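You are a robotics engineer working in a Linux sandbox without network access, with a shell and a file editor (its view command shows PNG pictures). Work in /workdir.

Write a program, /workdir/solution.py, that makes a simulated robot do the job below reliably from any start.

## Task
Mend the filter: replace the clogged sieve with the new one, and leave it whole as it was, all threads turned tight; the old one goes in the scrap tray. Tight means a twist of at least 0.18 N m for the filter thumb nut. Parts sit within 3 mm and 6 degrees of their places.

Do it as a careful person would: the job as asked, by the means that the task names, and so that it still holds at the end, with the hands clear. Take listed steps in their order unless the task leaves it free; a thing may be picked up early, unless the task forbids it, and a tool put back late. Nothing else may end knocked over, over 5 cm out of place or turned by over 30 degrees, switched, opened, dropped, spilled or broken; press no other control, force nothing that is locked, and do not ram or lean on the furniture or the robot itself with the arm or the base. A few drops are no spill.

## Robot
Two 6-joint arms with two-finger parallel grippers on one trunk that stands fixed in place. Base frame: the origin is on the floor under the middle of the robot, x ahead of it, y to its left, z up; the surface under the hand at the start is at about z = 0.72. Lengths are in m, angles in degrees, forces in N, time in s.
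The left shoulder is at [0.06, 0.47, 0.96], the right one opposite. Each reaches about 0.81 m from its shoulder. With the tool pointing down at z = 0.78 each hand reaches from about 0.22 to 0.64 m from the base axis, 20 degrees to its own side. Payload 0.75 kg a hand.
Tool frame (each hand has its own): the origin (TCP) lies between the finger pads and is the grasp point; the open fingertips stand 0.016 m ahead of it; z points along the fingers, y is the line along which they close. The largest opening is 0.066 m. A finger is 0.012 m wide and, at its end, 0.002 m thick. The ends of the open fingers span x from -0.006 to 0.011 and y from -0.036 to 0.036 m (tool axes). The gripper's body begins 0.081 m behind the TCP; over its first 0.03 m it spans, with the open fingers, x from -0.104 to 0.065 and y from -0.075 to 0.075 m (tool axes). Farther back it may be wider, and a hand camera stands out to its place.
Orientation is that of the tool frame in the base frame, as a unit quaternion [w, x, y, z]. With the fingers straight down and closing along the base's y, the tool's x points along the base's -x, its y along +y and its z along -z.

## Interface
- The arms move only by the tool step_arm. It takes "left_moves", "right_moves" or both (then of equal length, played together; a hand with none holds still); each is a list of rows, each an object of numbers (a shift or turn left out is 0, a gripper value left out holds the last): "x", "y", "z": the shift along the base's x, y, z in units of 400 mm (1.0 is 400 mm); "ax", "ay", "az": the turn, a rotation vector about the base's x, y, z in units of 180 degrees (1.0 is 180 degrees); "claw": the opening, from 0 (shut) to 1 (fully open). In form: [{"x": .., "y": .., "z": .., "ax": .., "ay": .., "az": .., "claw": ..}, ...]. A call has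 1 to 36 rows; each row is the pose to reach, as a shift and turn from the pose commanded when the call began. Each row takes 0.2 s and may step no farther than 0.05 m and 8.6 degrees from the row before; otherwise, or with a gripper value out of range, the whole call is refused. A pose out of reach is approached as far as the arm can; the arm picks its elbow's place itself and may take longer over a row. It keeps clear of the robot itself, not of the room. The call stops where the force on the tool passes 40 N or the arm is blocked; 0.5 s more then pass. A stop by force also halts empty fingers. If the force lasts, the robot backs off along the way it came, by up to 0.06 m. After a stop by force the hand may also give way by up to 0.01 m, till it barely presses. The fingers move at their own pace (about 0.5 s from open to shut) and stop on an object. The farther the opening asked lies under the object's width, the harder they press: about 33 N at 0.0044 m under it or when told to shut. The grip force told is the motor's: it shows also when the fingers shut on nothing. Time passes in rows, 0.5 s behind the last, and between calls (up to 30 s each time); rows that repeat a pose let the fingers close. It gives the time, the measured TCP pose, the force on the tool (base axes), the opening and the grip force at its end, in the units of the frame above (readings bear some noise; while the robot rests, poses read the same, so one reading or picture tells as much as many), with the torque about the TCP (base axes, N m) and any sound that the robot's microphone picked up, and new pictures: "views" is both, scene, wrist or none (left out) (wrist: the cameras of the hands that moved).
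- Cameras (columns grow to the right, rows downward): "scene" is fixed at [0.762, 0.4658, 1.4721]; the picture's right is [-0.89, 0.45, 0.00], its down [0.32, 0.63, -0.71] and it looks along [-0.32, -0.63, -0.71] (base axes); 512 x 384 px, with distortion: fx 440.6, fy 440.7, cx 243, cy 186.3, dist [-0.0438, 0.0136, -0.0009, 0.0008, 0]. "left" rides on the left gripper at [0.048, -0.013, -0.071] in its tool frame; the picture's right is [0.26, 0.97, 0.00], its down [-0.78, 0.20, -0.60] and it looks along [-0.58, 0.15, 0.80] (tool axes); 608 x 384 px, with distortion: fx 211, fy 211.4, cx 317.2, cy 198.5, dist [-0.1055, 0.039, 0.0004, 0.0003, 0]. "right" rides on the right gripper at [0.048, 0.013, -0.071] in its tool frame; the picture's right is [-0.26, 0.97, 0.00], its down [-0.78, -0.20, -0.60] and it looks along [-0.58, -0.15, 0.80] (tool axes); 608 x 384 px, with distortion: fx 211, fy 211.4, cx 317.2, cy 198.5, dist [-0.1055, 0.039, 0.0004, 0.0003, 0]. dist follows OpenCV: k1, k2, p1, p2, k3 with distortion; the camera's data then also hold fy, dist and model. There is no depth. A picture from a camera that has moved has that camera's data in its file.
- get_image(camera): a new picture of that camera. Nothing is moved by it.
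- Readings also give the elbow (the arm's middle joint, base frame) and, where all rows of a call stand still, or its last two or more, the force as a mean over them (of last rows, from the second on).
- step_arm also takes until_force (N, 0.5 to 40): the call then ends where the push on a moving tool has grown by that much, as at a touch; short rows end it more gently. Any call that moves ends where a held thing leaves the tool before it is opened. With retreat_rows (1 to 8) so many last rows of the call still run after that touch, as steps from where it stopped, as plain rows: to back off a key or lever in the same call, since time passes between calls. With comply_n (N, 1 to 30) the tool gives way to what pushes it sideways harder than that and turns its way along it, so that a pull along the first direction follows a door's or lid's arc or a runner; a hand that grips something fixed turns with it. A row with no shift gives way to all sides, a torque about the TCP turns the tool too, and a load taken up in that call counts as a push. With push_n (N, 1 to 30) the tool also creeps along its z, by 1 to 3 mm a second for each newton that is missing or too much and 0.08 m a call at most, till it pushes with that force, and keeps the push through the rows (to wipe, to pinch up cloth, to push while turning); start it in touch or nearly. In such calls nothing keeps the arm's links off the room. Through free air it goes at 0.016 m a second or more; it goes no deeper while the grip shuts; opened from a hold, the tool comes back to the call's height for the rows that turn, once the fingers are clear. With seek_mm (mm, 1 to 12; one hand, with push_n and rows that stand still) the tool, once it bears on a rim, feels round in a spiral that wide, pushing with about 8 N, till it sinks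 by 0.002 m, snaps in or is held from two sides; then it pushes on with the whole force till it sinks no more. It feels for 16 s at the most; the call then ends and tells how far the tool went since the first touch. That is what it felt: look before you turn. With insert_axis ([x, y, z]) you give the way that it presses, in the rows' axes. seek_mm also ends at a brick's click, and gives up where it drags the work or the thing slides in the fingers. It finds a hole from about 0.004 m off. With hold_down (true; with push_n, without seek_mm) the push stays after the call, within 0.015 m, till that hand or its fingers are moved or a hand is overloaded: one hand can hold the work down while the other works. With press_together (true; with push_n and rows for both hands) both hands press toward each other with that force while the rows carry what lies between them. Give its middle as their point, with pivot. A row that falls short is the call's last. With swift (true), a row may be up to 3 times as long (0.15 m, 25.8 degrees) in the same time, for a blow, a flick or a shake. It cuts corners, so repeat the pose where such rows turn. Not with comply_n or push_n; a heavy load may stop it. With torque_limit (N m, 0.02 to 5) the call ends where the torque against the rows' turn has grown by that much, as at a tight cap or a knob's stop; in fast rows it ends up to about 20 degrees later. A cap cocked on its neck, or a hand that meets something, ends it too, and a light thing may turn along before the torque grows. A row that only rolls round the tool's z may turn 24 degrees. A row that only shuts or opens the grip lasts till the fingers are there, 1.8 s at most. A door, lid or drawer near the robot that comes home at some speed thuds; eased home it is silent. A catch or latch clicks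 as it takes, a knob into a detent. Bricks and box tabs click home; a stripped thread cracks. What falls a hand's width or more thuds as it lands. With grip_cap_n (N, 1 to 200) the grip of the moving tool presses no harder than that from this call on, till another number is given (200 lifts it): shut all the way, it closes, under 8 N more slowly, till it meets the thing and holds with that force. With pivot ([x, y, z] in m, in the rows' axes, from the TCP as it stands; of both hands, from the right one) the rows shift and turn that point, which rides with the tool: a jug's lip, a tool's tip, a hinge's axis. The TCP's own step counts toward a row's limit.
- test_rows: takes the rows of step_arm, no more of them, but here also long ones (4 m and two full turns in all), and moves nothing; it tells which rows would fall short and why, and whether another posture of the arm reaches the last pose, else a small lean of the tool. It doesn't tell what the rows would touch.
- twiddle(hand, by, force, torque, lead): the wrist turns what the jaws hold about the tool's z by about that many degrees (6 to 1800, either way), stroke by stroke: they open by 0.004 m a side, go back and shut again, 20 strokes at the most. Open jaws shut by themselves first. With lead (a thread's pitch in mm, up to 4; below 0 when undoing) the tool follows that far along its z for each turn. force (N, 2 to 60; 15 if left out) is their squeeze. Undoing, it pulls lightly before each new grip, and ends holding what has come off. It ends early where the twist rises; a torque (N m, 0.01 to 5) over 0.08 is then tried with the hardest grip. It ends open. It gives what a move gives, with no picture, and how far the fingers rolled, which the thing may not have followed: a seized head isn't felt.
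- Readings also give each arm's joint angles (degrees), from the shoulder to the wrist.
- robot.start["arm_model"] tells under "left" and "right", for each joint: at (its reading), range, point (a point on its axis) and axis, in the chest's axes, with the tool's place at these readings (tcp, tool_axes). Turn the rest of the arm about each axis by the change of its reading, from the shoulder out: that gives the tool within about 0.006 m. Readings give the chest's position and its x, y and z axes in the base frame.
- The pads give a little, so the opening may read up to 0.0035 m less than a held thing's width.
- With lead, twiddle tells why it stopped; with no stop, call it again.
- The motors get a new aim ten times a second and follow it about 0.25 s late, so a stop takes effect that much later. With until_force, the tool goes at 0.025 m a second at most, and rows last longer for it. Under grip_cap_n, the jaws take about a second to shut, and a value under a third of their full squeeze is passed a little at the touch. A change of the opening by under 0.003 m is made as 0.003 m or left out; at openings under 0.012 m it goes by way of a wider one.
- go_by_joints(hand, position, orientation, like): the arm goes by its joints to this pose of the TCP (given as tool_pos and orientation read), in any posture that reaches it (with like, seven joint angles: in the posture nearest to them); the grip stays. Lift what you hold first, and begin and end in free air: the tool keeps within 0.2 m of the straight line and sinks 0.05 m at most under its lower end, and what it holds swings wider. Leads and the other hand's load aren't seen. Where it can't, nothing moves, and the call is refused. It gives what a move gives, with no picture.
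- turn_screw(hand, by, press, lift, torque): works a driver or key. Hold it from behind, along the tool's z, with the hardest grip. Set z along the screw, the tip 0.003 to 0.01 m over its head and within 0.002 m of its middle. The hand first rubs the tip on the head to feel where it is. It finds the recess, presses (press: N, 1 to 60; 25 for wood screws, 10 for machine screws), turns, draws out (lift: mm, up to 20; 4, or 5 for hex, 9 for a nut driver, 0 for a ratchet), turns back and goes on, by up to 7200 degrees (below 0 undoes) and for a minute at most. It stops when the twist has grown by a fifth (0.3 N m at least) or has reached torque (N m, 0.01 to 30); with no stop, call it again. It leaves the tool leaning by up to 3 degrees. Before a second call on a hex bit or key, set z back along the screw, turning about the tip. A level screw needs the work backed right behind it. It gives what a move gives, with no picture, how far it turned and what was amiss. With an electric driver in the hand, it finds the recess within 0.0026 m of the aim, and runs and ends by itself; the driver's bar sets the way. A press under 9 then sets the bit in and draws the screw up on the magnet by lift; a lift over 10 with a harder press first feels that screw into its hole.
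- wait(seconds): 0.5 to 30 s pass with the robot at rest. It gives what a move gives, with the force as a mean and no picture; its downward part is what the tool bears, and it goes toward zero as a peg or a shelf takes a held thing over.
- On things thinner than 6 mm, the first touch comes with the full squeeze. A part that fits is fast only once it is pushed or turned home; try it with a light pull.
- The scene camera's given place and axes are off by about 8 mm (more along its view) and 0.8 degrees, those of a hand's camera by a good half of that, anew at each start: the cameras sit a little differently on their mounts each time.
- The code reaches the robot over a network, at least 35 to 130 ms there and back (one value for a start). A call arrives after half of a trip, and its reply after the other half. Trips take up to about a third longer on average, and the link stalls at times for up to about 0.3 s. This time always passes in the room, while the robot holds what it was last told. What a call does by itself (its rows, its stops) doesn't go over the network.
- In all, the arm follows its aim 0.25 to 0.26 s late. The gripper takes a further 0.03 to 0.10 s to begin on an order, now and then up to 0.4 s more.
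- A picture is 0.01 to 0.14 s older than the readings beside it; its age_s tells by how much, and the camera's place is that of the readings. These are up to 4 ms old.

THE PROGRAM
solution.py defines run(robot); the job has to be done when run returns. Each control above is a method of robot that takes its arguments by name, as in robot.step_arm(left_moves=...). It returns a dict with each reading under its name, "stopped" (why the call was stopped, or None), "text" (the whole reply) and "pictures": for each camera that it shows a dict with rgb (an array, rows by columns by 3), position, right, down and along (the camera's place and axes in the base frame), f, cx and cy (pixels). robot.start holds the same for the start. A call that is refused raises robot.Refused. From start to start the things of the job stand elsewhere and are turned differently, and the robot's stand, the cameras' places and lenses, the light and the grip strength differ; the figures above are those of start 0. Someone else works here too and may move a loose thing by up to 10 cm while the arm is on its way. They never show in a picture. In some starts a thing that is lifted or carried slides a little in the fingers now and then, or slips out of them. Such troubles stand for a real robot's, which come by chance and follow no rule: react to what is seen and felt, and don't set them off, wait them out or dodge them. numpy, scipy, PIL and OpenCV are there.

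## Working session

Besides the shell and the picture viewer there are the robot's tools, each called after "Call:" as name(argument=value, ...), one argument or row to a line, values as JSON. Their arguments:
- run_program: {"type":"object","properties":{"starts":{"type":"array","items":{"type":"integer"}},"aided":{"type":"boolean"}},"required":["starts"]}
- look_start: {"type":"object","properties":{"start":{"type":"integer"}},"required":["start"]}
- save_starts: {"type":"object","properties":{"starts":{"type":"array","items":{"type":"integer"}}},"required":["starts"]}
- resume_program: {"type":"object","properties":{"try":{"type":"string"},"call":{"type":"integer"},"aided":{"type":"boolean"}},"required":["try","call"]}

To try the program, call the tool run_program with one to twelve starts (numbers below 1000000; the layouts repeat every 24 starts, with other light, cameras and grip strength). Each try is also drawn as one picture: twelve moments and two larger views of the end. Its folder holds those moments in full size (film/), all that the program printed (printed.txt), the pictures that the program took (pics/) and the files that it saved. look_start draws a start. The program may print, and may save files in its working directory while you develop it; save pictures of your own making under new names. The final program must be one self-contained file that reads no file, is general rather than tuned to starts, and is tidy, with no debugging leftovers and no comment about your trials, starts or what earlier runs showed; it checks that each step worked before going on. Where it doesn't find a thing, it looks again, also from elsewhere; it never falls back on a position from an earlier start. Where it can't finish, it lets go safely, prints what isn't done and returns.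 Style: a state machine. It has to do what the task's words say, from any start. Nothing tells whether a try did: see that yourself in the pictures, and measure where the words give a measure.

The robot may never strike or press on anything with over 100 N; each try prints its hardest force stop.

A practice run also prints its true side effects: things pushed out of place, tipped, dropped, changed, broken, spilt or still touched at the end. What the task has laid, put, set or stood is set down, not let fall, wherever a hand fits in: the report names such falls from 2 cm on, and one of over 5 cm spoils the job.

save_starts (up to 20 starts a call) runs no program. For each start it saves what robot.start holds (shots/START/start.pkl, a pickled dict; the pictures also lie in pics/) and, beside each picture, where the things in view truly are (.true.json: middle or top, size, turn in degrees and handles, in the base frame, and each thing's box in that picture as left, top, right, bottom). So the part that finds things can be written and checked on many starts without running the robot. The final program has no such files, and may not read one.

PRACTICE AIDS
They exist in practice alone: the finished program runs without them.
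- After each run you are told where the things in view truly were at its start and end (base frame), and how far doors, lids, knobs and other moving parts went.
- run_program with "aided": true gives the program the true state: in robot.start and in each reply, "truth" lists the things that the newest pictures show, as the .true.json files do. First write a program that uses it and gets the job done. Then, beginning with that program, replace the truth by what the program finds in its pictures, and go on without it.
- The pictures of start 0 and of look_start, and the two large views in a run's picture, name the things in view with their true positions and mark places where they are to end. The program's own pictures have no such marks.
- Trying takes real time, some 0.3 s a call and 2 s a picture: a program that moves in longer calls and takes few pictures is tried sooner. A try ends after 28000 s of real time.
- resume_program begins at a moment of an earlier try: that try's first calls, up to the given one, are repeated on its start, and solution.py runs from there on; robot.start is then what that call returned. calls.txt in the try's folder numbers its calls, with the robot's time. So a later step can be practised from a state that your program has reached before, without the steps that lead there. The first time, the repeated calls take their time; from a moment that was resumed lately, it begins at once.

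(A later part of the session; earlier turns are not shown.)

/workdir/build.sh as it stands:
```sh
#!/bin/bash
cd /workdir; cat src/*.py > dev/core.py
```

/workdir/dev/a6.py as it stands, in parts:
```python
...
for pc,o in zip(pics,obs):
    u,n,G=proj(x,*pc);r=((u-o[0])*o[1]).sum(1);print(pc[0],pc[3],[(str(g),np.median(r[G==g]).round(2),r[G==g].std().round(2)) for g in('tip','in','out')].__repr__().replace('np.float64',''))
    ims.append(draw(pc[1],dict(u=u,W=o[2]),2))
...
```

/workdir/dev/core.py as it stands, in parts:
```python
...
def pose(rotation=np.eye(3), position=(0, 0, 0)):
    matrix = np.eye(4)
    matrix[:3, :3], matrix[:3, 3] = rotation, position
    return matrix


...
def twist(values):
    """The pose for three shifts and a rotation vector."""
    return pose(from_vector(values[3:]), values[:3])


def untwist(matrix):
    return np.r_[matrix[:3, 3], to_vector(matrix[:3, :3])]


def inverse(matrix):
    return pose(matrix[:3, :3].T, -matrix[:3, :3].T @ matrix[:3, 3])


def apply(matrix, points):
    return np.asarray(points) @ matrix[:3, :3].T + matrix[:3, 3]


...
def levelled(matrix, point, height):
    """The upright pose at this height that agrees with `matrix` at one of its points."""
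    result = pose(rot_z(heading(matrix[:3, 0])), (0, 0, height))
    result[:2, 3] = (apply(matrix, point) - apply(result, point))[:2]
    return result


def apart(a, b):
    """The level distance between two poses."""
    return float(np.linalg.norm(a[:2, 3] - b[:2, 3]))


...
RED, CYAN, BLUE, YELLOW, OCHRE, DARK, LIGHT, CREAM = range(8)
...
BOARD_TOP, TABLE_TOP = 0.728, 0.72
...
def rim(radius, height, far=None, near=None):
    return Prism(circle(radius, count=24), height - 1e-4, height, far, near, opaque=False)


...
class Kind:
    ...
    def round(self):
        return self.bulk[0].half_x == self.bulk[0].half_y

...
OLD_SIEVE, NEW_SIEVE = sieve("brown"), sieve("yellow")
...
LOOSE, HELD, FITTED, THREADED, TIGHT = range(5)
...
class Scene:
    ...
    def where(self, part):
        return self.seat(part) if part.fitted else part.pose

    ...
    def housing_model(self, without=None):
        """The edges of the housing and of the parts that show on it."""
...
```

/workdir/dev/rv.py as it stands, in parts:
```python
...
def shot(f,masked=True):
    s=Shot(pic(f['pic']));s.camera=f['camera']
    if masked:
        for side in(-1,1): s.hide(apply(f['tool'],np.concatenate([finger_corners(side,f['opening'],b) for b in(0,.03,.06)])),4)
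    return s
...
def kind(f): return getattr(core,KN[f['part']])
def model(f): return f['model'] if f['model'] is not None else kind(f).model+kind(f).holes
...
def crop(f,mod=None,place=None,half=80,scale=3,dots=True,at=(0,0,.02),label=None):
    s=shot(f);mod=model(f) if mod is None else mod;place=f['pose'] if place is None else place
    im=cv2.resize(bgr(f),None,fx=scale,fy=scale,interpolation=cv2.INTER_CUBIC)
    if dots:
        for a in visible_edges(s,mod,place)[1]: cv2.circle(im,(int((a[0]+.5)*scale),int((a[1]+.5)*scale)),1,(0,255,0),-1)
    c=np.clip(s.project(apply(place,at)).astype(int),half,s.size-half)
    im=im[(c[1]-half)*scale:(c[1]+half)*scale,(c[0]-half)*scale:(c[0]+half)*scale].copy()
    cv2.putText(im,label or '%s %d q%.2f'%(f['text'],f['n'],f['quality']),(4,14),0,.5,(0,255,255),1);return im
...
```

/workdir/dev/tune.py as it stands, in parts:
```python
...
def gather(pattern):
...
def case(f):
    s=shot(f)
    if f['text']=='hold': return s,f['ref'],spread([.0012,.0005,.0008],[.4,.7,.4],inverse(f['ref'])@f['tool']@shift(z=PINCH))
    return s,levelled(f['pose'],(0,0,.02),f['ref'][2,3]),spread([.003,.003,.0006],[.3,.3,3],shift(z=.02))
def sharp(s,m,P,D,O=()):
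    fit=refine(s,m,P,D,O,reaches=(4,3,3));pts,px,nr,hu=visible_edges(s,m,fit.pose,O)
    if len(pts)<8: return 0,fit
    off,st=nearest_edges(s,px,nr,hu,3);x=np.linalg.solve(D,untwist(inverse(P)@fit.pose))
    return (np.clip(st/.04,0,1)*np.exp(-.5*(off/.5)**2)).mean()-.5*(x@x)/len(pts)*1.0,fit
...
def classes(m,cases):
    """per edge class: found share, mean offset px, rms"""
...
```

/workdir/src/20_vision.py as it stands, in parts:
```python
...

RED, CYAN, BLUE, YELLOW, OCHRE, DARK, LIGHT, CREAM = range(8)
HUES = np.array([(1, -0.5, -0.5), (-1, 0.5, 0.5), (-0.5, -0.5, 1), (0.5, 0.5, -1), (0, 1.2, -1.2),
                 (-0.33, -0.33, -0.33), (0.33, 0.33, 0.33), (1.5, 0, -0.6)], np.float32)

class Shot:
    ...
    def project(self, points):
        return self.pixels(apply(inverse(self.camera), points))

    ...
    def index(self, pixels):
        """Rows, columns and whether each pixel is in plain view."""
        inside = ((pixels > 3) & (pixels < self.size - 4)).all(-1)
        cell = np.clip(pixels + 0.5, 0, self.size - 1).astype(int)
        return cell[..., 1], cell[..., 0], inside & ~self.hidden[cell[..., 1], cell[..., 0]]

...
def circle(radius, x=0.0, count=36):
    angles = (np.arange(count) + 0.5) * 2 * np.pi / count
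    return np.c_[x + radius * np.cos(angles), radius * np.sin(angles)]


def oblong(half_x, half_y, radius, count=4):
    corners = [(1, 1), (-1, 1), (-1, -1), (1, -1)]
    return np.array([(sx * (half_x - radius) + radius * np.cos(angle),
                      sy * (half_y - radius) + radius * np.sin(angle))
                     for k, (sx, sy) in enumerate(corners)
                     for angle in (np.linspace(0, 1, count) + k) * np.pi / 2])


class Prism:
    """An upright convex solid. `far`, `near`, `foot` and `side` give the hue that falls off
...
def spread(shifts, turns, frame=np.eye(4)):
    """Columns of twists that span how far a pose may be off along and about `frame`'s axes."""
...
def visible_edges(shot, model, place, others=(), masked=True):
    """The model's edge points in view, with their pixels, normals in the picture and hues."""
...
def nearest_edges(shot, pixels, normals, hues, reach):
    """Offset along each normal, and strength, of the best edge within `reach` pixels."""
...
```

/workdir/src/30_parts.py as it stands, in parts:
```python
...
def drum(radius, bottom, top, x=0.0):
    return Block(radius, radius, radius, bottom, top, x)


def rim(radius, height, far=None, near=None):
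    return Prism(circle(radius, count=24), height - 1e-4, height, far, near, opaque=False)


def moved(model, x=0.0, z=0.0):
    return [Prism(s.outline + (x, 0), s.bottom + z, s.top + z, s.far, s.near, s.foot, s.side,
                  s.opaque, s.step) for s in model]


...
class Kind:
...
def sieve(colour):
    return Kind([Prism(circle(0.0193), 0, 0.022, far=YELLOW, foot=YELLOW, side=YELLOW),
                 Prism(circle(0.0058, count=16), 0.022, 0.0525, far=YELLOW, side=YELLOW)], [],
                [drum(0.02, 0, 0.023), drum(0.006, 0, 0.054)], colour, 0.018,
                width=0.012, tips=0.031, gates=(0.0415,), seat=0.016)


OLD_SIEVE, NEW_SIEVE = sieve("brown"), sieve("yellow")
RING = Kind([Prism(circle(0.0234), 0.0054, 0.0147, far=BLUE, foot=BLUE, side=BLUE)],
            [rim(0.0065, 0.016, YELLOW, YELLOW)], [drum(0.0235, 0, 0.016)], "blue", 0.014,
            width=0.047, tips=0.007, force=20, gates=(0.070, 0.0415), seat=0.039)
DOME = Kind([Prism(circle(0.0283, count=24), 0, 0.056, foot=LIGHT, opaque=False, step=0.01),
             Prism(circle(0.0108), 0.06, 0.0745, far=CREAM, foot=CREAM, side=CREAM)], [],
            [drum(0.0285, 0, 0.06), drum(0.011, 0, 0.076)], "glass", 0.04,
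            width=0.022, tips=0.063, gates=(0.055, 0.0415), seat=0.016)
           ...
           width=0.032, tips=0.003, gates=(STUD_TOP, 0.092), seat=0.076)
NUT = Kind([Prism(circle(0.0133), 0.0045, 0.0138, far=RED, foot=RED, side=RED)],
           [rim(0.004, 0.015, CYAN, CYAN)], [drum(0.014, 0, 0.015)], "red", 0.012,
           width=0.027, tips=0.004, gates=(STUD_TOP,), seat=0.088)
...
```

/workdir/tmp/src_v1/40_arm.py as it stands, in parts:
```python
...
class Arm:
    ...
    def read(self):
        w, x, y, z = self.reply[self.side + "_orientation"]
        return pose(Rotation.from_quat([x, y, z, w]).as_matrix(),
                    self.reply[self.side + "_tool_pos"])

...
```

View /workdir/tmp/b.png

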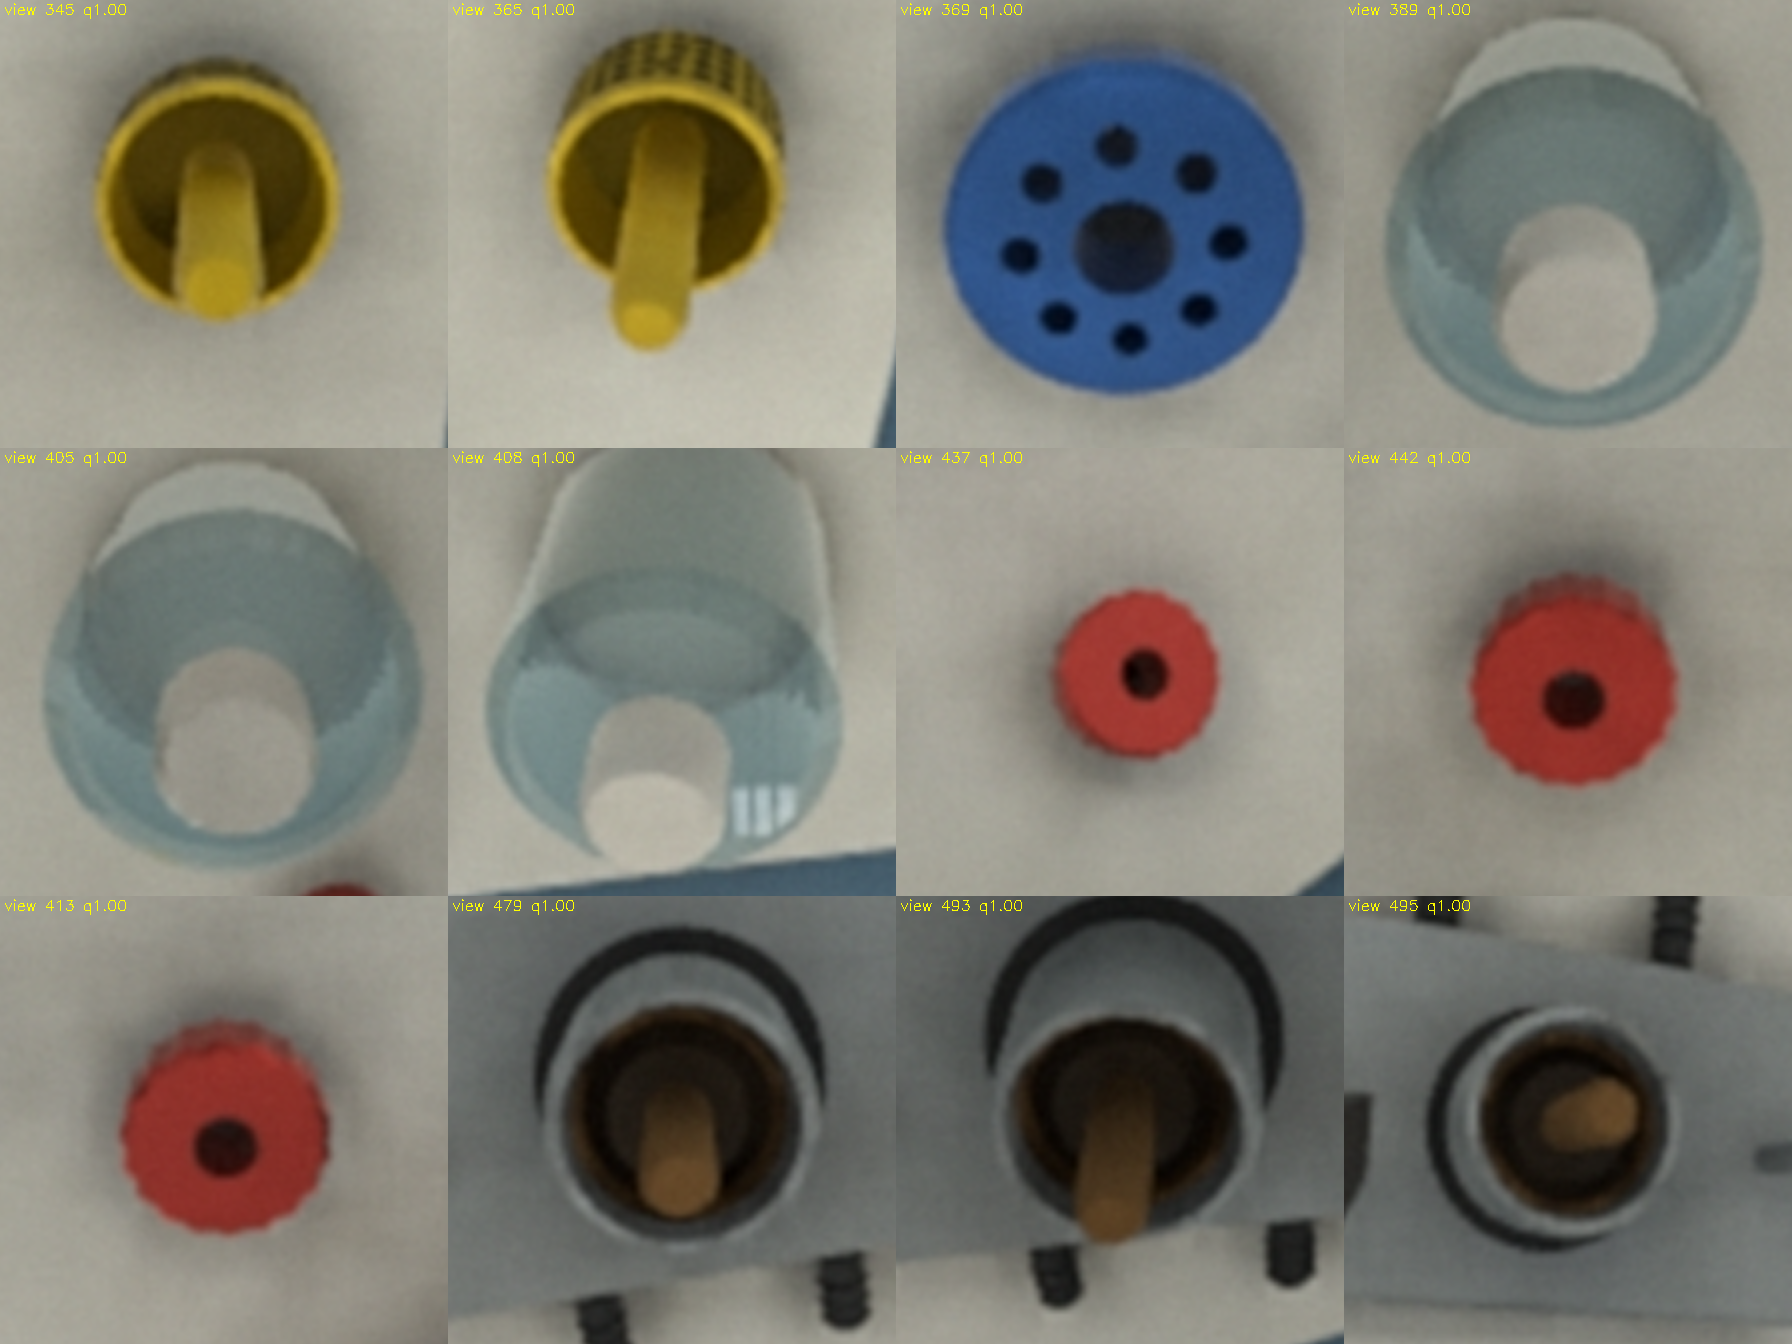

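```bash
cd /workdir && cat >> dev/tune.py <<'E'
def bundle(build,x,groups,sig=None,rounds=6,verbose=True):
    """groups: list of (pose, [(shot,doubt,others)]) ; poses are common in a group (x,y,yaw free), views may differ by doubt"""
    x=np.array(x,float);x0=x.copy();n=len(x);sig=np.full(n,2.) if sig is None else np.array(sig,float)
    P=[g[0].copy() for g in groups];V=[[np.zeros(6) for _ in g[1]] for g in groups];G=np.zeros((6,3));G[0,0]=G[1,1]=1e-3;G[5,2]=1
    for r in range(rounds):
        reach=[5,4,3,2.5,2.5,2.5,2.5,2.5][r];m=build(*x*1e-3);ms=[build(*(x+d)*1e-3) for d in np.eye(n)*1e-3]
        N=n+3*len(groups);H=np.zeros((N,N));b=np.zeros(N);H[:n,:n]=np.diag(1/sig**2);b[:n]=-(x-x0)/sig**2;H[n:,n:]+=np.eye(N-n)*.01;back=[];Q=[]
        for gi,(_,views) in enumerate(groups):
            for vi,(s,D,O) in enumerate(views):
                cur=P[gi]@twist(D@V[gi][vi]);pts,px,nr,hu=visible_edges(s,m,cur,O)
                if len(pts)<8: continue
                off,st=nearest_edges(s,px,nr,hu,reach);A=np.zeros((len(pts),N))
                for k,mk in enumerate(ms):
                    p2=visible_edges(s,mk,cur,O)[1];dd=p2[np.linalg.norm(p2[None]-px[:,None],axis=2).argmin(1)]-px
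                    A[:,k]=np.where(np.abs(dd).max(1)<.02,(dd*nr).sum(1)/1e-3,0)
                R=np.stack([((s.project(apply(cur@twist(t),pts))-px)*nr).sum(1)/t.sum() for t in np.diag([1e-5]*3+[1e-3]*3)],1)
                A[:,n+3*gi:n+3*gi+3]=R@G;B=R@D;tr=np.clip(st/.06,0,1)*(st>.012);dv=np.zeros(6)
                for _ in range(4):
                    w=tr/(1+((off-B@dv)/(.3*reach))**2)**2;K=np.linalg.inv(B.T@(B*w[:,None])+np.eye(6));dv=K@(B.T@(w*off)-V[gi][vi])
                C=A.T@(B*w[:,None]);H+=A.T@(A*w[:,None])-C@K@C.T;b+=A.T@(w*off)-C@dv;back.append((gi,vi,dv,K@C.T))
                Q.append((np.clip(st/.04,0,1)*np.exp(-.5*((off-B@dv)/.8)**2)).mean())
        d=np.linalg.solve(H,b);x+=d[:n]
        for gi in range(len(groups)): P[gi]=P[gi]@twist(G@d[n+3*gi:n+3*gi+3])
        for gi,vi,dv,M in back: V[gi][vi]+=dv-M@d
    if verbose: print('x',x.round(2),'\n sd',np.sqrt(np.diag(np.linalg.inv(H))[:n]).round(2),'q',np.round(Q,2))
    return x,P
def groups_of(F,names):
    """views of a standing part: the 034 views, and runs of recognise pictures without a move between them"""
    G={}
    for f in F:
        if f['part'] in names and (f['text']=='view' or f['text'].startswith('recog') and f['quality']>.55):
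            P=levelled(f['pose'],(0,0,.02),BOARD_TOP);key=next((k for k in G if k[0]==f['run'] and k[2]==f['side'] and apart(G[k][0],P)<.004),(f['run'],f['n'],f['side']))
            G.setdefault(key,(P,[]))[1].append((shot(f),spread([.0005,.0005,.0005],[.2,.2,.3]),()))
    return list(G.values())
E
cat > tmp/t.py <<'E'
import sys;sys.path.insert(0,'/workdir/dev')
from tune import *
A=gather('034*');B=gather('033*')
for f in B: f['side']=''
def disc(r,z,far=None,near=None,n=24): return Prism(circle(r,count=n),z-1e-4,z,far=far,near=near)
T={'new sieve':(lambda r,b,t,ri,zi,rs,zs:[Prism(circle(r),b,t,far=OCHRE,foot=OCHRE,side=OCHRE),disc(ri,zi,DARK,DARK),Prism(circle(rs,count=16),.023,zs,far=OCHRE,side=OCHRE,step=.002)],[19.8,0,23,17.6,23,6,54]),
'baffle ring':(lambda r,b,t,rn,zn,rh,zh:[Prism(circle(r),b,t,far=BLUE,foot=BLUE,side=BLUE),rim(rn,zn,near=BLUE),rim(rh,zh,YELLOW,YELLOW)],[23.5,5,15,23.5,15,6.5,16]),
'filter dome':(lambda r,z,rk,b,t,rf,zf:[disc(r,z,CYAN,CYAN,36),Prism(circle(rk),b,t,far=CREAM,foot=CREAM,side=CREAM),Prism(circle(rf,count=24),zf,.056,foot=LIGHT,opaque=False,step=.01)],[28.3,60,10.8,60,75,28.3,0]),
'thumb nut':(lambda r,b,t,rh,zh:[Prism(circle(r),b,t,far=RED,foot=RED,side=RED),rim(rh,zh,CYAN,CYAN)],[13.5,4,14,4,15])}
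for name,(build,x) in T.items():
    print(name);x1,_=bundle(build,x,groups_of(A,[name]));G=groups_of(A+B,[name]);x,P=bundle(build,x1,G)
    classes(build(*x*1e-3),[(s,p,spread([.001,.001,.0006],[.3,.3,1])) for g,p in zip(G,P) for s,_,_ in g[1]])
E
time python3 tmp/t.py | sed 's/np.float64//'
```

```text
new sieve
x [19.67  2.88 22.06 17.9  21.87  5.75 50.68] 
 sd [0.1  0.73 0.55 0.08 0.5  0.06 0.49] q [0.86 0.87 0.86 0.84 0.89 0.88]
x [19.66  3.32 22.8  17.92 22.57  5.81 51.35] 
 sd [0.07 0.47 0.39 0.06 0.38 0.04 0.36] q [0.85 0.85 0.87 0.84 0.88 0.86 0.89 0.92 0.89 0.9  0.88 0.88 0.88 0.8 ]
(0, (22.8), 'far') n 249 found 1.00 off 0.01 sd 0.25 strength 0.17
(0, (22.8), 'foot') n 208 found 0.97 off -0.17 sd 0.48 strength 0.08
(0, (22.8), 'side') n 168 found 0.98 off -0.12 sd 0.49 strength 0.17
(1, (22.6), 'far') n 316 found 0.98 off 0.06 sd 0.37 strength 0.17
(1, (22.6), 'near') n 278 found 1.00 off 0.00 sd 0.19 strength 0.18
(2, (51.3), 'far') n 122 found 0.80 off -0.16 sd 0.83 strength 0.18
(2, (51.3), 'side') n 392 found 0.97 off 0.01 sd 0.50 strength 0.08
baffle ring
x [23.4   5.79 14.76 23.79 14.65  6.56 15.83] 
 sd [0.12 0.76 0.51 0.18 0.89 0.06 0.49] q [0.94 0.91 0.93 0.91 0.92]
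x [23.36  5.99 14.93 23.79 14.92  6.54 15.97] 
 sd [0.1  0.59 0.47 0.14 0.58 0.05 0.45] q [0.93 0.91 0.93 0.92 0.93 0.87 0.89 0.87 0.87 0.91]
(0, (14.9), 'far') n 232 found 1.00 off 0.03 sd 0.21 strength 0.12
(0, (14.9), 'foot') n 128 found 0.86 off -0.33 sd 0.61 strength 0.08
(0, (14.9), 'side') n 60 found 1.00 off -0.03 sd 0.27 strength 0.11
(1, (14.9), 'near') n 172 found 1.00 off 0.02 sd 0.39 strength 0.09
(2, (16.0), 'far') n 128 found 1.00 off -0.00 sd 0.22 strength 0.09
(2, (16.0), 'near') n 112 found 1.00 off -0.01 sd 0.23 strength 0.11
filter dome
x [28.31 56.06 11.02 60.05 73.72 27.95 -0.09] 
 sd [0.13 0.51 0.07 0.54 0.46 0.24 1.77] q [0.75 0.69 0.68 0.72 0.69 0.54 0.69]
x [28.45 55.74 11.04 59.87 73.56 28.01  0.08] 
 sd [0.11 0.48 0.06 0.5  0.43 0.21 1.61] q [0.75 0.69 0.68 0.71 0.69 0.55 0.69 0.65 0.78 0.73 0.75]
(0, (55.7), 'far') n 531 found 0.34 off 0.10 sd 0.42 strength 0.03
(0, (55.7), 'near') n 244 found 0.02 off 0.02 sd 0.30 strength 0.02
(1, (73.6), 'far') n 224 found 0.98 off -0.05 sd 0.38 strength 0.14
(1, (73.6), 'foot') n 172 found 1.00 off 0.02 sd 0.21 strength 0.10
(1, (73.6), 'side') n 110 found 1.00 off -0.02 sd 0.25 strength 0.11
(2, 56.0, 'foot') n 86 found 0.94 off -0.05 sd 0.49 strength 0.08
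thumb nut
x [13.42  5.19 14.68  4.07 15.66] 
 sd [0.07 0.45 0.38 0.04 0.36] q [0.89 0.94 0.93 0.92 0.92 0.95 0.86 0.9  0.91 0.92]
x [13.44  5.34 14.53  4.09 15.57] 
 sd [0.05 0.34 0.29 0.03 0.28] q [0.93 0.95 0.93 0.9  0.94 0.95 0.84 0.89 0.92 0.92 0.92 0.9  0.93 0.76 0.84 0.91 0.9  0.93 0.92 0.46 0.84 0.96 0.92 0.92 0.94 0.84 0.89 0.89]
(0, (14.5), 'far') n 544 found 0.99 off 0.00 sd 0.30 strength 0.16
(0, (14.5), 'foot') n 426 found 0.95 off -0.23 sd 0.54 strength 0.09
(0, (14.5), 'side') n 161 found 0.98 off 0.05 sd 0.31 strength 0.14
(1, (15.6), 'far') n 341 found 1.00 off -0.04 sd 0.30 strength 0.11
(1, (15.6), 'near') n 317 found 1.00 off -0.03 sd 0.28 strength 0.13
real	0m9.617s
user	0m9.316s
sys	0m0.313s
```

```bash
cd /workdir && cat > tmp/t.py <<'E'
import sys;sys.path.insert(0,'/workdir/dev')
from tune import *
B=gather('033*')
S={}
for f in B:
    if f['text']=='track': S.setdefault((f['part'],len(f['model'])),[]).append(f)
ims=[]
for k,F in S.items():
    print(k,len(F),'q',np.percentile([f['quality'] for f in F],[0,25,50,100]).round(2))
    if k[0]!='thumb nut':
        classes(F[0]['model'],[(shot(f),f['pose'],spread([.001,.001,.0006],[.3,.3,1])) for f in F])
        ims.append(crop(F[4],half=130,scale=3,at=(0,0,.04)))
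cv2.imwrite('tmp/b.png',np.vstack([np.hstack(ims[k:k+2]) for k in(0,2)]))
E
python3 tmp/t.py | sed 's/np.float64//'
```

```text
('thumb nut', 8) 48 q [0.57 0.7  0.76 0.84]
('thumb nut', 7) 40 q [0.48 0.64 0.69 0.81]
('clamp bar', 6) 12 q [0.77 0.82 0.84 0.89]
(0, 14.0, 'far') n 904 found 0.00 off nan sd nan strength 0.00
(4, 90.0, 'far') n 245 found 0.10 off 0.77 sd 0.66 strength 0.02
(5, 87.2, 'far') n 1048 found 0.07 off -0.03 sd 0.32 strength 0.01
(5, 87.2, 'foot') n 126 found 0.13 off 0.09 sd 0.27 strength 0.01
('filter dome', 5) 12 q [0.62 0.65 0.7  0.81]
(0, 14.0, 'far') n 1157 found 0.00 off nan sd nan strength 0.00
(3, 72.0, 'foot') n 87 found 0.05 off -0.80 sd 0.35 strength 0.09
(4, 90.5, 'far') n 243 found 0.81 off 0.03 sd 0.34 strength 0.10
(4, 90.5, 'foot') n 189 found 0.89 off -0.04 sd 0.38 strength 0.09
(4, 90.5, 'side') n 120 found 0.81 off 0.33 sd 0.31 strength 0.10
('baffle ring', 7) 12 q [0.62 0.67 0.73 0.79]
(0, 14.0, 'far') n 1162 found 0.00 off nan sd nan strength 0.00
(3, 14.6, 'far') n 241 found 0.00 off nan sd nan strength 0.01
(3, 14.6, 'near') n 244 found 0.00 off nan sd nan strength 0.01
(4, 38.0, 'foot') n 123 found 0.00 off nan sd nan strength 0.00
(5, 68.5, 'far') n 105 found 1.00 off -0.71 sd 0.45 strength 0.14
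(5, 68.5, 'side') n 120 found 0.99 off 0.69 sd 0.45 strength 0.12
(6, 53.7, 'far') n 287 found 1.00 off 0.17 sd 0.24 strength 0.09
(6, 53.7, 'foot') n 145 found 1.00 off -0.06 sd 0.36 strength 0.07
(6, 53.7, 'side') n 72 found 1.00 off 0.03 sd 0.26 strength 0.09
('clogged sieve', 8) 9 q [0.6  0.62 0.64 0.68]
(0, 14.0, 'far') n 628 found 0.00 off nan sd nan strength 0.00
(3, 14.6, 'far') n 153 found 0.00 off nan sd nan strength 0.01
(3, 14.6, 'near') n 208 found 0.00 off nan sd nan strength 0.02
(4, 41.5, 'far') n 125 found 0.25 off -0.16 sd 1.04 strength 0.02
(4, 41.5, 'foot') n 120 found 0.00 off nan sd nan strength 0.01
(5, 41.5, 'far') n 199 found 0.10 off -0.03 sd 1.38 strength 0.01
(5, 41.5, 'near') n 163 found 0.47 off -0.34 sd 0.52 strength 0.03
(7, 68.5, 'far') n 72 found 0.42 off -0.92 sd 0.70 strength 0.06
(7, 68.5, 'side') n 162 found 0.54 off 0.59 sd 0.77 strength 0.03/workdir/dev/tune.py:53: RuntimeWarning: Mean of empty slice.
  print(k,'n',len(v),'found %.2f off %.2f sd %.2f strength %.2f'%(ok.mean(),v[ok,0].mean(),v[ok,0].std(),np.median(v[:,1])))
numpy/_core/_methods.py:144: RuntimeWarning: invalid value encountered in scalar divide
  ret = ret.dtype.type(ret / rcount)
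numpy/_core/_methods.py:222: RuntimeWarning: Degrees of freedom <= 0 for slice
  ret = _var(a, axis=axis, dtype=dtype, out=out, ddof=ddof,
numpy/_core/_methods.py:180: RuntimeWarning: invalid value encountered in divide
  arrmean = um.true_divide(arrmean, div, out=arrmean,
numpy/_core/_methods.py:214: RuntimeWarning: invalid value encountered in scalar divide
  ret = ret.dtype.type(ret / rcount)
```

View /workdir/tmp/b.png

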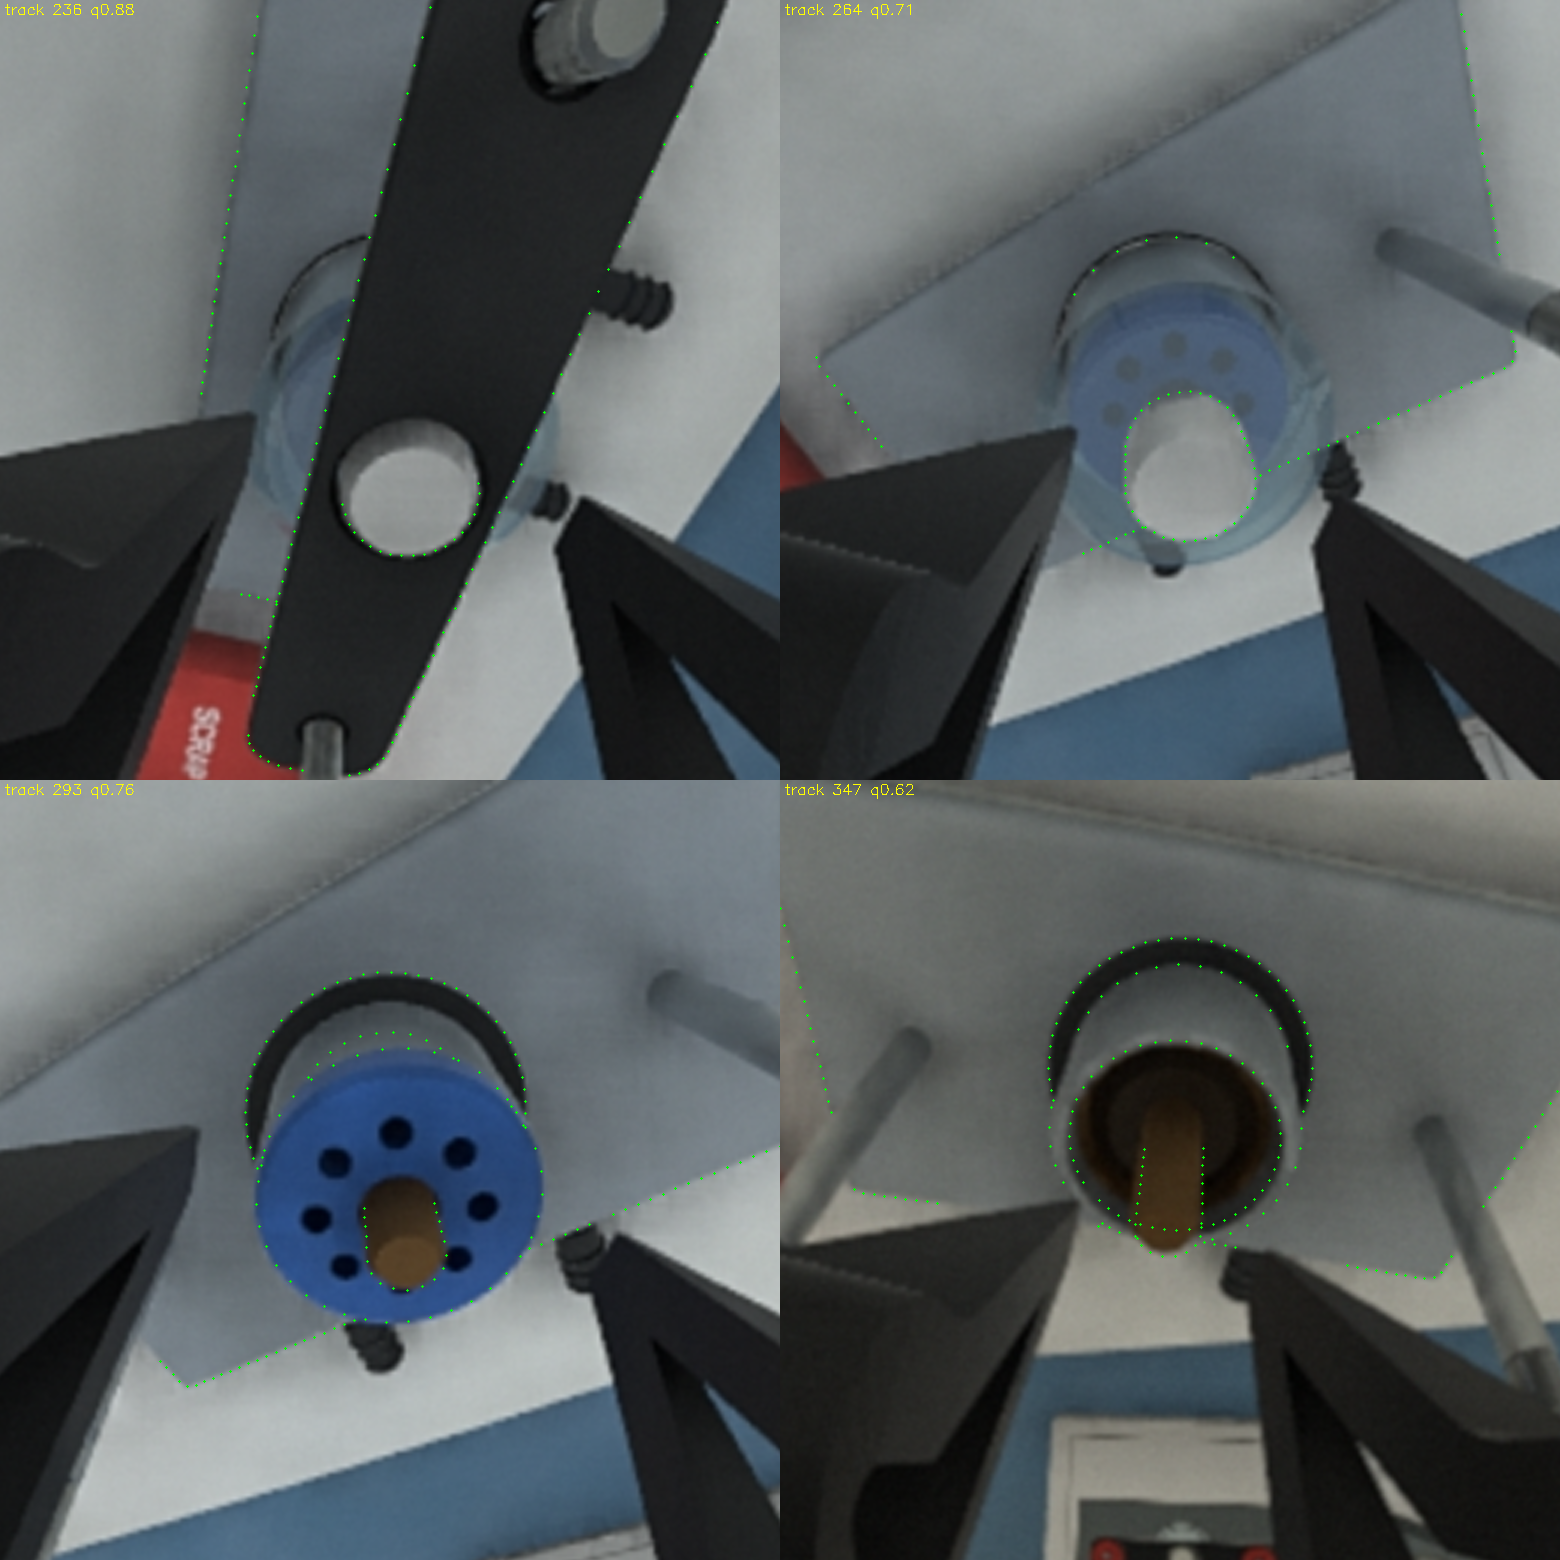

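```bash
cd /workdir && python3 - <<'E'
p='/workdir/src/20_vision.py';s=open(p).read()
s=s.replace("DARK, LIGHT, CREAM = range(8)","DARK, LIGHT, CREAM, GLASS = range(9)")
s=s.replace("(1.5, 0, -0.6)], np.float32)","(1.5, 0, -0.6), (-1.5, 0, 0.9)],\n                np.float32)")
open(p,'w').write(s)
p='/workdir/src/30_parts.py';s=open(p).read()
def cut(a,b,new):
    global s
    i=s.index(a);j=s.index(b,i);s=s[:i]+new+s[j:]
cut("def rim(radius","def moved(",'''def rim(radius, height, far=None, near=None, opaque=False):
    return Prism(circle(radius, count=24), height - 1e-4, height, far, near, opaque=opaque)


''')
cut("    return Kind([Prism(circle(0.0193)","                [drum(0.02, 0",'''    return Kind([Prism(circle(0.0197), 0.003, 0.0228, far=OCHRE, foot=OCHRE, side=OCHRE),
                 Prism(circle(0.0058, count=16), 0.023, 0.0515, far=OCHRE, side=OCHRE)],
                [rim(0.0179, 0.0226, DARK, DARK, opaque=True)],
''')
s=s.replace('''Prism(circle(0.0234), 0.0054, 0.0147, far=BLUE, foot=BLUE, side=BLUE)],''','''Prism(circle(0.0234), 0.006, 0.0149, far=BLUE, foot=BLUE, side=BLUE),
             rim(0.0238, 0.0149, near=BLUE)],''')
cut("DOME = Kind(","            [drum(0.0285",'''DOME = Kind([Prism(circle(0.0281, count=24), 0, 0.056, foot=LIGHT, opaque=False, step=0.01),
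             Prism(circle(0.011), 0.06, 0.0737, far=CREAM, foot=CREAM, side=CREAM)],
            [rim(0.0284, 0.056, GLASS, GLASS, opaque=True)],
''')
s=s.replace("Prism(circle(0.0133), 0.0045, 0.0138","Prism(circle(0.0135), 0.005, 0.0142").replace("rim(0.004, 0.015, CYAN, CYAN)","rim(0.0041, 0.0152, CYAN, CYAN)")
open(p,'w').write(s)
E
./build.sh; cat >> dev/tune.py <<'E'
def state_of(f):
    sc=Scene();order=[sc.nuts[1],sc.nuts[0],sc.bar,sc.dome,sc.ring,sc.old]
    k={'clamp bar':2,'filter dome':3,'baffle ring':4,'clogged sieve':5}[f['part']]
    for p in order[:k]: p.state=LOOSE
    return sc
E
cat > tmp/t.py <<'E'
import sys;sys.path.insert(0,'/workdir/dev')
from tune import *
B=gather('033*')
for name in('clamp bar','filter dome','baffle ring','clogged sieve'):
    F=[f for f in B if f['text']=='track' and f['part']==name];m=state_of(F[0]).housing_model();print(name)
    classes(m,[(shot(f),f['pose'],spread([.001,.001,.0006],[.3,.3,1])) for f in F])
for name in('filter dome','baffle ring','thumb nut','clamp bar'):
    F=[f for f in B if f['text']=='hold' and f['part']==name];k=kind(F[0]);m=k.model+k.holes;print('held',name);C=[case(f) for f in F]
    classes(m,C);R=[sharp(c[0],m,*c[1:])[1] for c in C];print(np.round([r.quality for r in R],2));D=np.array([untwist(inverse(f['tool'])@r.pose@inverse(c[1])@f['tool'])[:3]*1e3 for r,c,f in zip(R,C,F)]);print(D.mean(0),D.std(0))
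E
python3 tmp/t.py 2>/dev/null| sed 's/np.float64//'
```

```text
clamp bar
(0, 14.0, 'far') n 904 found 0.71 off -0.10 sd 0.47 strength 0.05
(4, 90.0, 'far') n 245 found 1.00 off -0.01 sd 0.39 strength 0.26
(5, 87.2, 'far') n 1048 found 0.99 off 0.02 sd 0.21 strength 0.18
(5, 87.2, 'foot') n 126 found 1.00 off -0.15 sd 0.27 strength 0.16
filter dome
(0, 14.0, 'far') n 1160 found 0.63 off -0.02 sd 0.37 strength 0.04
(3, 72.0, 'foot') n 87 found 0.97 off 0.64 sd 0.39 strength 0.11
(4, 89.7, 'far') n 244 found 0.91 off -0.01 sd 0.44 strength 0.14
(4, 89.7, 'foot') n 188 found 0.96 off -0.12 sd 0.36 strength 0.13
(4, 89.7, 'side') n 120 found 0.94 off 0.08 sd 0.29 strength 0.14
baffle ring
(0, 14.0, 'far') n 1165 found 0.70 off -0.01 sd 0.36 strength 0.05
(3, 14.6, 'far') n 242 found 0.97 off -0.02 sd 0.42 strength 0.14
(3, 14.6, 'near') n 244 found 1.00 off -0.62 sd 0.27 strength 0.15
(4, 38.8, 'foot') n 124 found 0.00 off nan sd nan strength 0.00
(5, 67.5, 'far') n 105 found 0.97 off 0.07 sd 0.58 strength 0.12
(5, 67.5, 'side') n 98 found 1.00 off 0.69 sd 0.45 strength 0.11
(6, 53.9, 'far') n 286 found 1.00 off 0.15 sd 0.27 strength 0.09
(6, 53.9, 'foot') n 146 found 1.00 off 0.27 sd 0.45 strength 0.07
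(6, 53.9, 'side') n 72 found 1.00 off 0.25 sd 0.22 strength 0.09
(7, 53.9, 'near') n 196 found 0.68 off 0.22 sd 0.57 strength 0.06
clogged sieve
(0, 14.0, 'far') n 638 found 0.75 off -0.02 sd 0.39 strength 0.07
(3, 14.6, 'far') n 153 found 0.97 off 0.17 sd 0.32 strength 0.16
(3, 14.6, 'near') n 208 found 1.00 off -0.00 sd 0.17 strength 0.16
(4, 41.5, 'far') n 131 found 0.40 off -0.61 sd 0.53 strength 0.02
(4, 41.5, 'foot') n 120 found 1.00 off -0.01 sd 0.20 strength 0.14
(5, 41.5, 'far') n 199 found 0.52 off 1.33 sd 0.45 strength 0.13
(5, 41.5, 'near') n 163 found 0.95 off -0.59 sd 0.73 strength 0.17
(7, 67.5, 'far') n 74 found 0.78 off -0.54 sd 0.75 strength 0.05
(7, 67.5, 'side') n 162 found 0.22 off 0.33 sd 0.89 strength 0.03
held filter dome
(0, 56.0, 'foot') n 88 found 0.56 off -0.02 sd 0.70 strength 0.05
(1, 73.7, 'far') n 80 found 0.47 off 0.50 sd 0.77 strength 0.03
(1, 73.7, 'foot') n 117 found 0.88 off -0.10 sd 0.27 strength 0.07
(2, 56.0, 'far') n 139 found 0.68 off 0.04 sd 0.56 strength 0.06
(2, 56.0, 'near') n 174 found 0.78 off 0.06 sd 0.35 strength 0.06
[0.63 0.42 0.52 0.8  0.74 0.78 0.66 0.7  0.79 0.74 0.51 0.64]
[-0.05  0.   -0.32] [0.31 0.07 0.21]
held baffle ring
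(0, 14.9, 'far') n 177 found 1.00 off -0.04 sd 0.23 strength 0.09
(0, 14.9, 'foot') n 130 found 1.00 off 0.09 sd 0.43 strength 0.07
(0, 14.9, 'side') n 36 found 1.00 off -0.27 sd 0.25 strength 0.09
(1, 14.9, 'near') n 163 found 0.61 off -0.36 sd 0.73 strength 0.03
(2, 16.0, 'far') n 156 found 1.00 off 0.36 sd 0.24 strength 0.07
(2, 16.0, 'near') n 132 found 1.00 off 0.41 sd 0.33 strength 0.09
[0.81 0.8  0.81 0.8  0.82 0.82 0.78 0.82 0.8  0.8  0.86 0.86]
[ 0.22 -0.   -0.11] [0.42 0.05 0.42]
held thumb nut
(0, 14.2, 'far') n 267 found 0.87 off -0.30 sd 0.47 strength 0.11
(0, 14.2, 'foot') n 270 found 1.00 off -0.17 sd 0.54 strength 0.10
(1, 15.2, 'far') n 347 found 1.00 off 0.16 sd 0.27 strength 0.07
(1, 15.2, 'near') n 307 found 1.00 off 0.10 sd 0.29 strength 0.08
[0.66 0.88 0.85 0.84 0.71 0.7  0.72 0.92 0.9  0.89 0.89 0.82 0.91 0.94 0.87 0.9  0.91 0.92 0.94 0.87 0.84 0.86 0.94 0.88 0.9  0.92 0.85 0.84]
[-0.09 -0.01  0.25] [0.41 0.09 0.36]
held clamp bar
(0, 11.2, 'far') n 726 found 0.98 off 0.01 sd 0.19 strength 0.28
(1, 10.7, 'near') n 115 found 0.96 off -0.12 sd 0.44 strength 0.20
(2, 1.3, 'far') n 158 found 0.95 off -0.18 sd 0.35 strength 0.22
(0, 11.2, 'foot') n 48 found 1.00 off -0.02 sd 0.23 strength 0.24
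[0.9  0.93 0.93 0.94 0.96 0.95 0.91 0.95 0.95 0.92 0.95 0.95]
[ 0.14  0.01 -0.13] [0.25 0.08 0.2 ]
```

```bash
cd /workdir && for r in 13 5 16 3; do echo "-- $r"; grep -h "sink\|rests" runs/033_start$r/log.txt | sed 's/[][,]/ /g' | awk '/sink/{printf "%s(%s,%s|%s %s) ",$2,$3,$4,$5,$8} /rests/{print "=> "$4}'; done | cut -c1-260; cat > tmp/t.py <<'E'
import sys;sys.path.insert(0,'/workdir/dev')
from tune import *
A=[f for f in gather('034*') if f['part']=='clogged sieve'];B=[f for f in gather('033*') if f['text']=='track' and f['part']=='clogged sieve']
O=[(moved(OLD_SIEVE.model[1:],0,.016),None)]
def V(f,P): return (shot(f),spread([.0005]*3,[.2,.2,.3]),[(O[0][0],P)])
G=[(A[0]['housing'],[V(f,f['housing']) for f in A])]
for r in set(f['run'] for f in B):
    F=[f for f in B if f['run']==r];P=levelled(F[-1]['pose'],(0,0,.04),BOARD_TOP);G.append((P,[V(f,P) for f in F]))
build=lambda hx,hy,zp,rg,zg,rc,zc,rf,zf,rn,zn:[Prism(oblong(hx,hy,.002,2),0,zp,far=DARK),Prism(circle(rg),.014,zg,far=DARK,near=DARK),Prism(circle(rc),zc,.0415,foot=LIGHT),rim(rf,zf,far=DARK),rim(rn,zn,near=DARK)]
x,P=bundle(build,[84.9,44.9,14,30,14.6,25.2,14.6,22.5,41.5,21.2,41],G)
classes(build(*x*1e-3),[(s,p,spread([.001,.001,.0006],[.3,.3,1]),o) for g,p in zip(G,P) for s,_,o in g[1]])
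E
python3 tmp/t.py 2>&1| sed 's/np.float64//'
```

```text
-- 13
z23.9(0.5,-0.1|-0. 3.2) z22.9(0.4,-0.4|0.9 3.1) z20.7(0.3,-0.7|0.6 5.9) z20.7(0.3,-0.7|2.4 6.3) z20.6(0.4,-0.8|4.2 9.0) => 1.9
z23.1(0.9,-0.4|-0. 2.6) z20.8(0.2,-0.5|-0.5 2.7) z20.4(-0.2,-0.7|1. 8.1) z20.4(0.1,-0.9|2.8 13.7) => 2.2
z23.6(0.1,-0.1|-1.5 1.9) z23.5(1.7,-0.1|0.2 2.4) z21.2(1.,-0.2|-0.3 3.0) z20.4(1.6,-0.1|0.8 3.4) z19.0(1.8,-0.1|1.2 2.6) z18.2(1.9,-0.2|2.3 6.0) z18.2(2.,-0.2|4.1 10.3) => -0.2
z81.2(-0.9,-0.2|-2.2 3.5) z80.4(-1.7,-0.1|-1.2 2.0) z80.3(-1.8,-0.2|0.5 5.0) z80.3(-1.9,-0.4|2.3 6.3) z80.4(-1.8,-0.4|4.1 9.7) => 1.6
z29.7(0.4,-0.3|1.4 2.8) z29.2(0.8,-0.4|2.8 3.6) => 6.1
-- 5
z21.0(-1.5,-0.5|-2.9 3.8) z20.9(-0.9,-0.2|-1.2 3.7) z20.9(-0.8,-0.1|0.6 5.8) z20.8(-0.8,0.|2.4 7.3) z20.9(-0.5,0.1|4.3 9.2) => 1.8
z24.2(-0.7,0.1|-0.4 4.4) z22.8(0.4,0.|-0. 2.8) z21.3(0.7,-0.2|0.3 3.7) z20.7(1.1,-0.3|1.5 5.0) z20.7(1.1,-0.4|3.3 7.7) => 2.4
z24.5(0.5,0.7|-0.2 2.9) z22.7(0.2,0.8|-0. 2.4) z20.8(-0.1,0.7|0. 3.4) z20.5(0.5,0.6|1.7 4.8) z19.8(0.1,0.6|2.9 7.5) => 0.7
z85.0(-0.5,0.|-0.4 2.6) z83.2(-0.5,-0.1|-0.4 2.8) z81.4(-0.6,0.|-0.4 2.7) z80.0(-0.1,0.2|-0. 4.7) z80.0(0.1,0.1|1.7 7.2) z79.9(0.2,0.|3.4 9.0) => 0.7
z30.2(1.5,0.|0.2 3.2) z28.1(0.3,-0.1|-0.1 2.4) z26.4(0.3,-0.2|-0. 2.4) z24.9(0.5,0.|0.3 3.4) z23.4(0.7,-0.1|0.6 5.6) z23.2(0.8,-0.1|2.2 9.5) z22.9(1.,-0.4|3.7 15.1) => -0.7
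z57.4(-0.7,1.1|-0.5 3.5) z55.6(-0.6,1.3|-0.5 2.8) z54.1(-0.7,1.1|-0.3 4.1) z52.5(-0.5,1.|-0.1 2.2) z52.2(-0.3,0.9|1.4 5.4) z51.8(0.2,0.8|2.8 11.2) => 0.2
-- 16
z21.9(-0.5,-0.|-1.5 3.0) z20.3(-1.4,-0.2|-1.2 4.0) z18.9(-1.1,-0.1|-0.6 3.2) z18.9(-0.9,0.1|1.4 6.7) z18.8(-0.8,0.2|3.3 11.7) => 1.2
z27.0(1.4,0.1|0.7 3.3) z25.4(0.9,-0.2|1. 2.6) z23.8(1.,0.2|1.2 3.1) z20.4(-0.4,-0.1|-0.3 4.7) z20.4(-0.3,-0.|1.5 7.4) z20.4(-0.2,-0.1|3.4 9.5) => 1.0
z24.7(0.6,0.8|0.5 2.8) z22.8(0.8,0.4|0.6 2.7) z21.9(0.6,0.4|1.7 2.0) z18.9(0.5,0.6|0.6 3.7) z18.4(0.8,0.6|2.1 7.5) z18.4(0.7,0.7|4.1 11.2) => -0.0
z85.5(-0.,-0.|-0.2 3.4) z83.7(0.5,0.1|-0.2 2.8) z81.3(0.9,-0.|-0.7 3.8) z79.9(0.4,0.|-0.3 3.9) z79.7(0.3,0.2|1.3 7.9) z79.5(0.9,0.5|2.9 10.9) => 0.4
z27.8(0.9,-0.1|-0.6 2.4) z26.8(1.5,-0.1|0.3 2.7) z24.8(1.8,-0.1|0.2 3.4) z23.6(2.6,-0.5|0.8 4.3) z23.5(2.8,-0.7|2.6 6.6) => 0.2
z52.5(0.,-0.4|0.5 4.4) z52.3(1.6,-0.3|2.3 3.7) z52.3(1.6,-0.2|4.1 4.9) => 5.3
-- 3
z23.0(-0.6,0.|-1.8 2.6) z21.5(-0.4,0.1|-1.4 3.0) z20.1(-0.2,0.2|-0.9 4.8) z20.0(-0.1,0.1|0.9 7.9) z20.0(-0.,0.1|2.8 11.6) => 0.6
z23.3(-0.1,0.3|-0.5 3.5) z21.4(0.9,0.2|-0.5 3.5) z20.1(0.7,-0.|0.2 4.0) z20.1(0.9,-0.1|2.2 4.4) z20.0(1.4,-0.1|4. 8.0) => 2.0
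z25.9(0.5,0.1|0.1 1.1) z24.5(0.7,-0.2|0.6 2.3) z22.1(0.9,-0.|0.1 2.1) z20.9(0.8,-0.|0.8 3.4) z19.5(1.,0.1|1.3 4.4) z19.3(1.2,0.2|3. 9.6) => 0.7
z83.7(0.7,-0.1|-0.2 2.0) z82.5(0.7,-0.1|0.5 2.3) z80.2(0.8,-0.3|0.1 2.1) z78.9(0.9,-0.5|0.7 1.6) z78.6(1.1,-0.6|2.3 5.7) z78.3(1.8,-0.7|3.9 7.6) => -0.3
z26.9(-0.7,-0.3|-1.6 2.4) z26.1(-0.2,-0.3|-0.6 3.0) z24.1(-0.3,-0.1|-0.8 5.7) z23.6(-0.5,-0.1|0.5 10.0) z23.6(-0.6,-0.|2.3 14.0) z23.5(-0.6,-0.3|4. 15.7) => -0.4
z54.1(0.4,0.1|1.9 5.6) z54.1(1.2,0.8|3.8 6.7) => 7.5
x [84.9  44.97 14.07 29.65 16.48 24.88 16.05 21.2  44.99 21.05 44.93] 
 sd [0.26 0.15 0.46 0.09 0.47 0.11 0.64 0.09 0.41 0.1  0.47] q [0.78 0.69 0.86 0.71 0.7  0.77 0.69 0.83 0.82 0.85 0.78 0.76 0.79 0.84 0.84 0.8 ]
(0, (14.1), 'far') n 1599 found 0.61 off 0.03 sd 0.39 strength 0.04
(1, (16.5), 'far') n 300 found 0.95 off 0.10 sd 0.37 strength 0.14
(1, (16.5), 'near') n 360 found 1.00 off -0.00 sd 0.17 strength 0.15
(2, 41.5, 'foot') n 205 found 1.00 off 0.02 sd 0.21 strength 0.14
(3, (45.0), 'far') n 362 found 1.00 off 0.01 sd 0.28 strength 0.14
(4, (44.9), 'near') n 279 found 1.00 off -0.06 sd 0.36 strength 0.16
```

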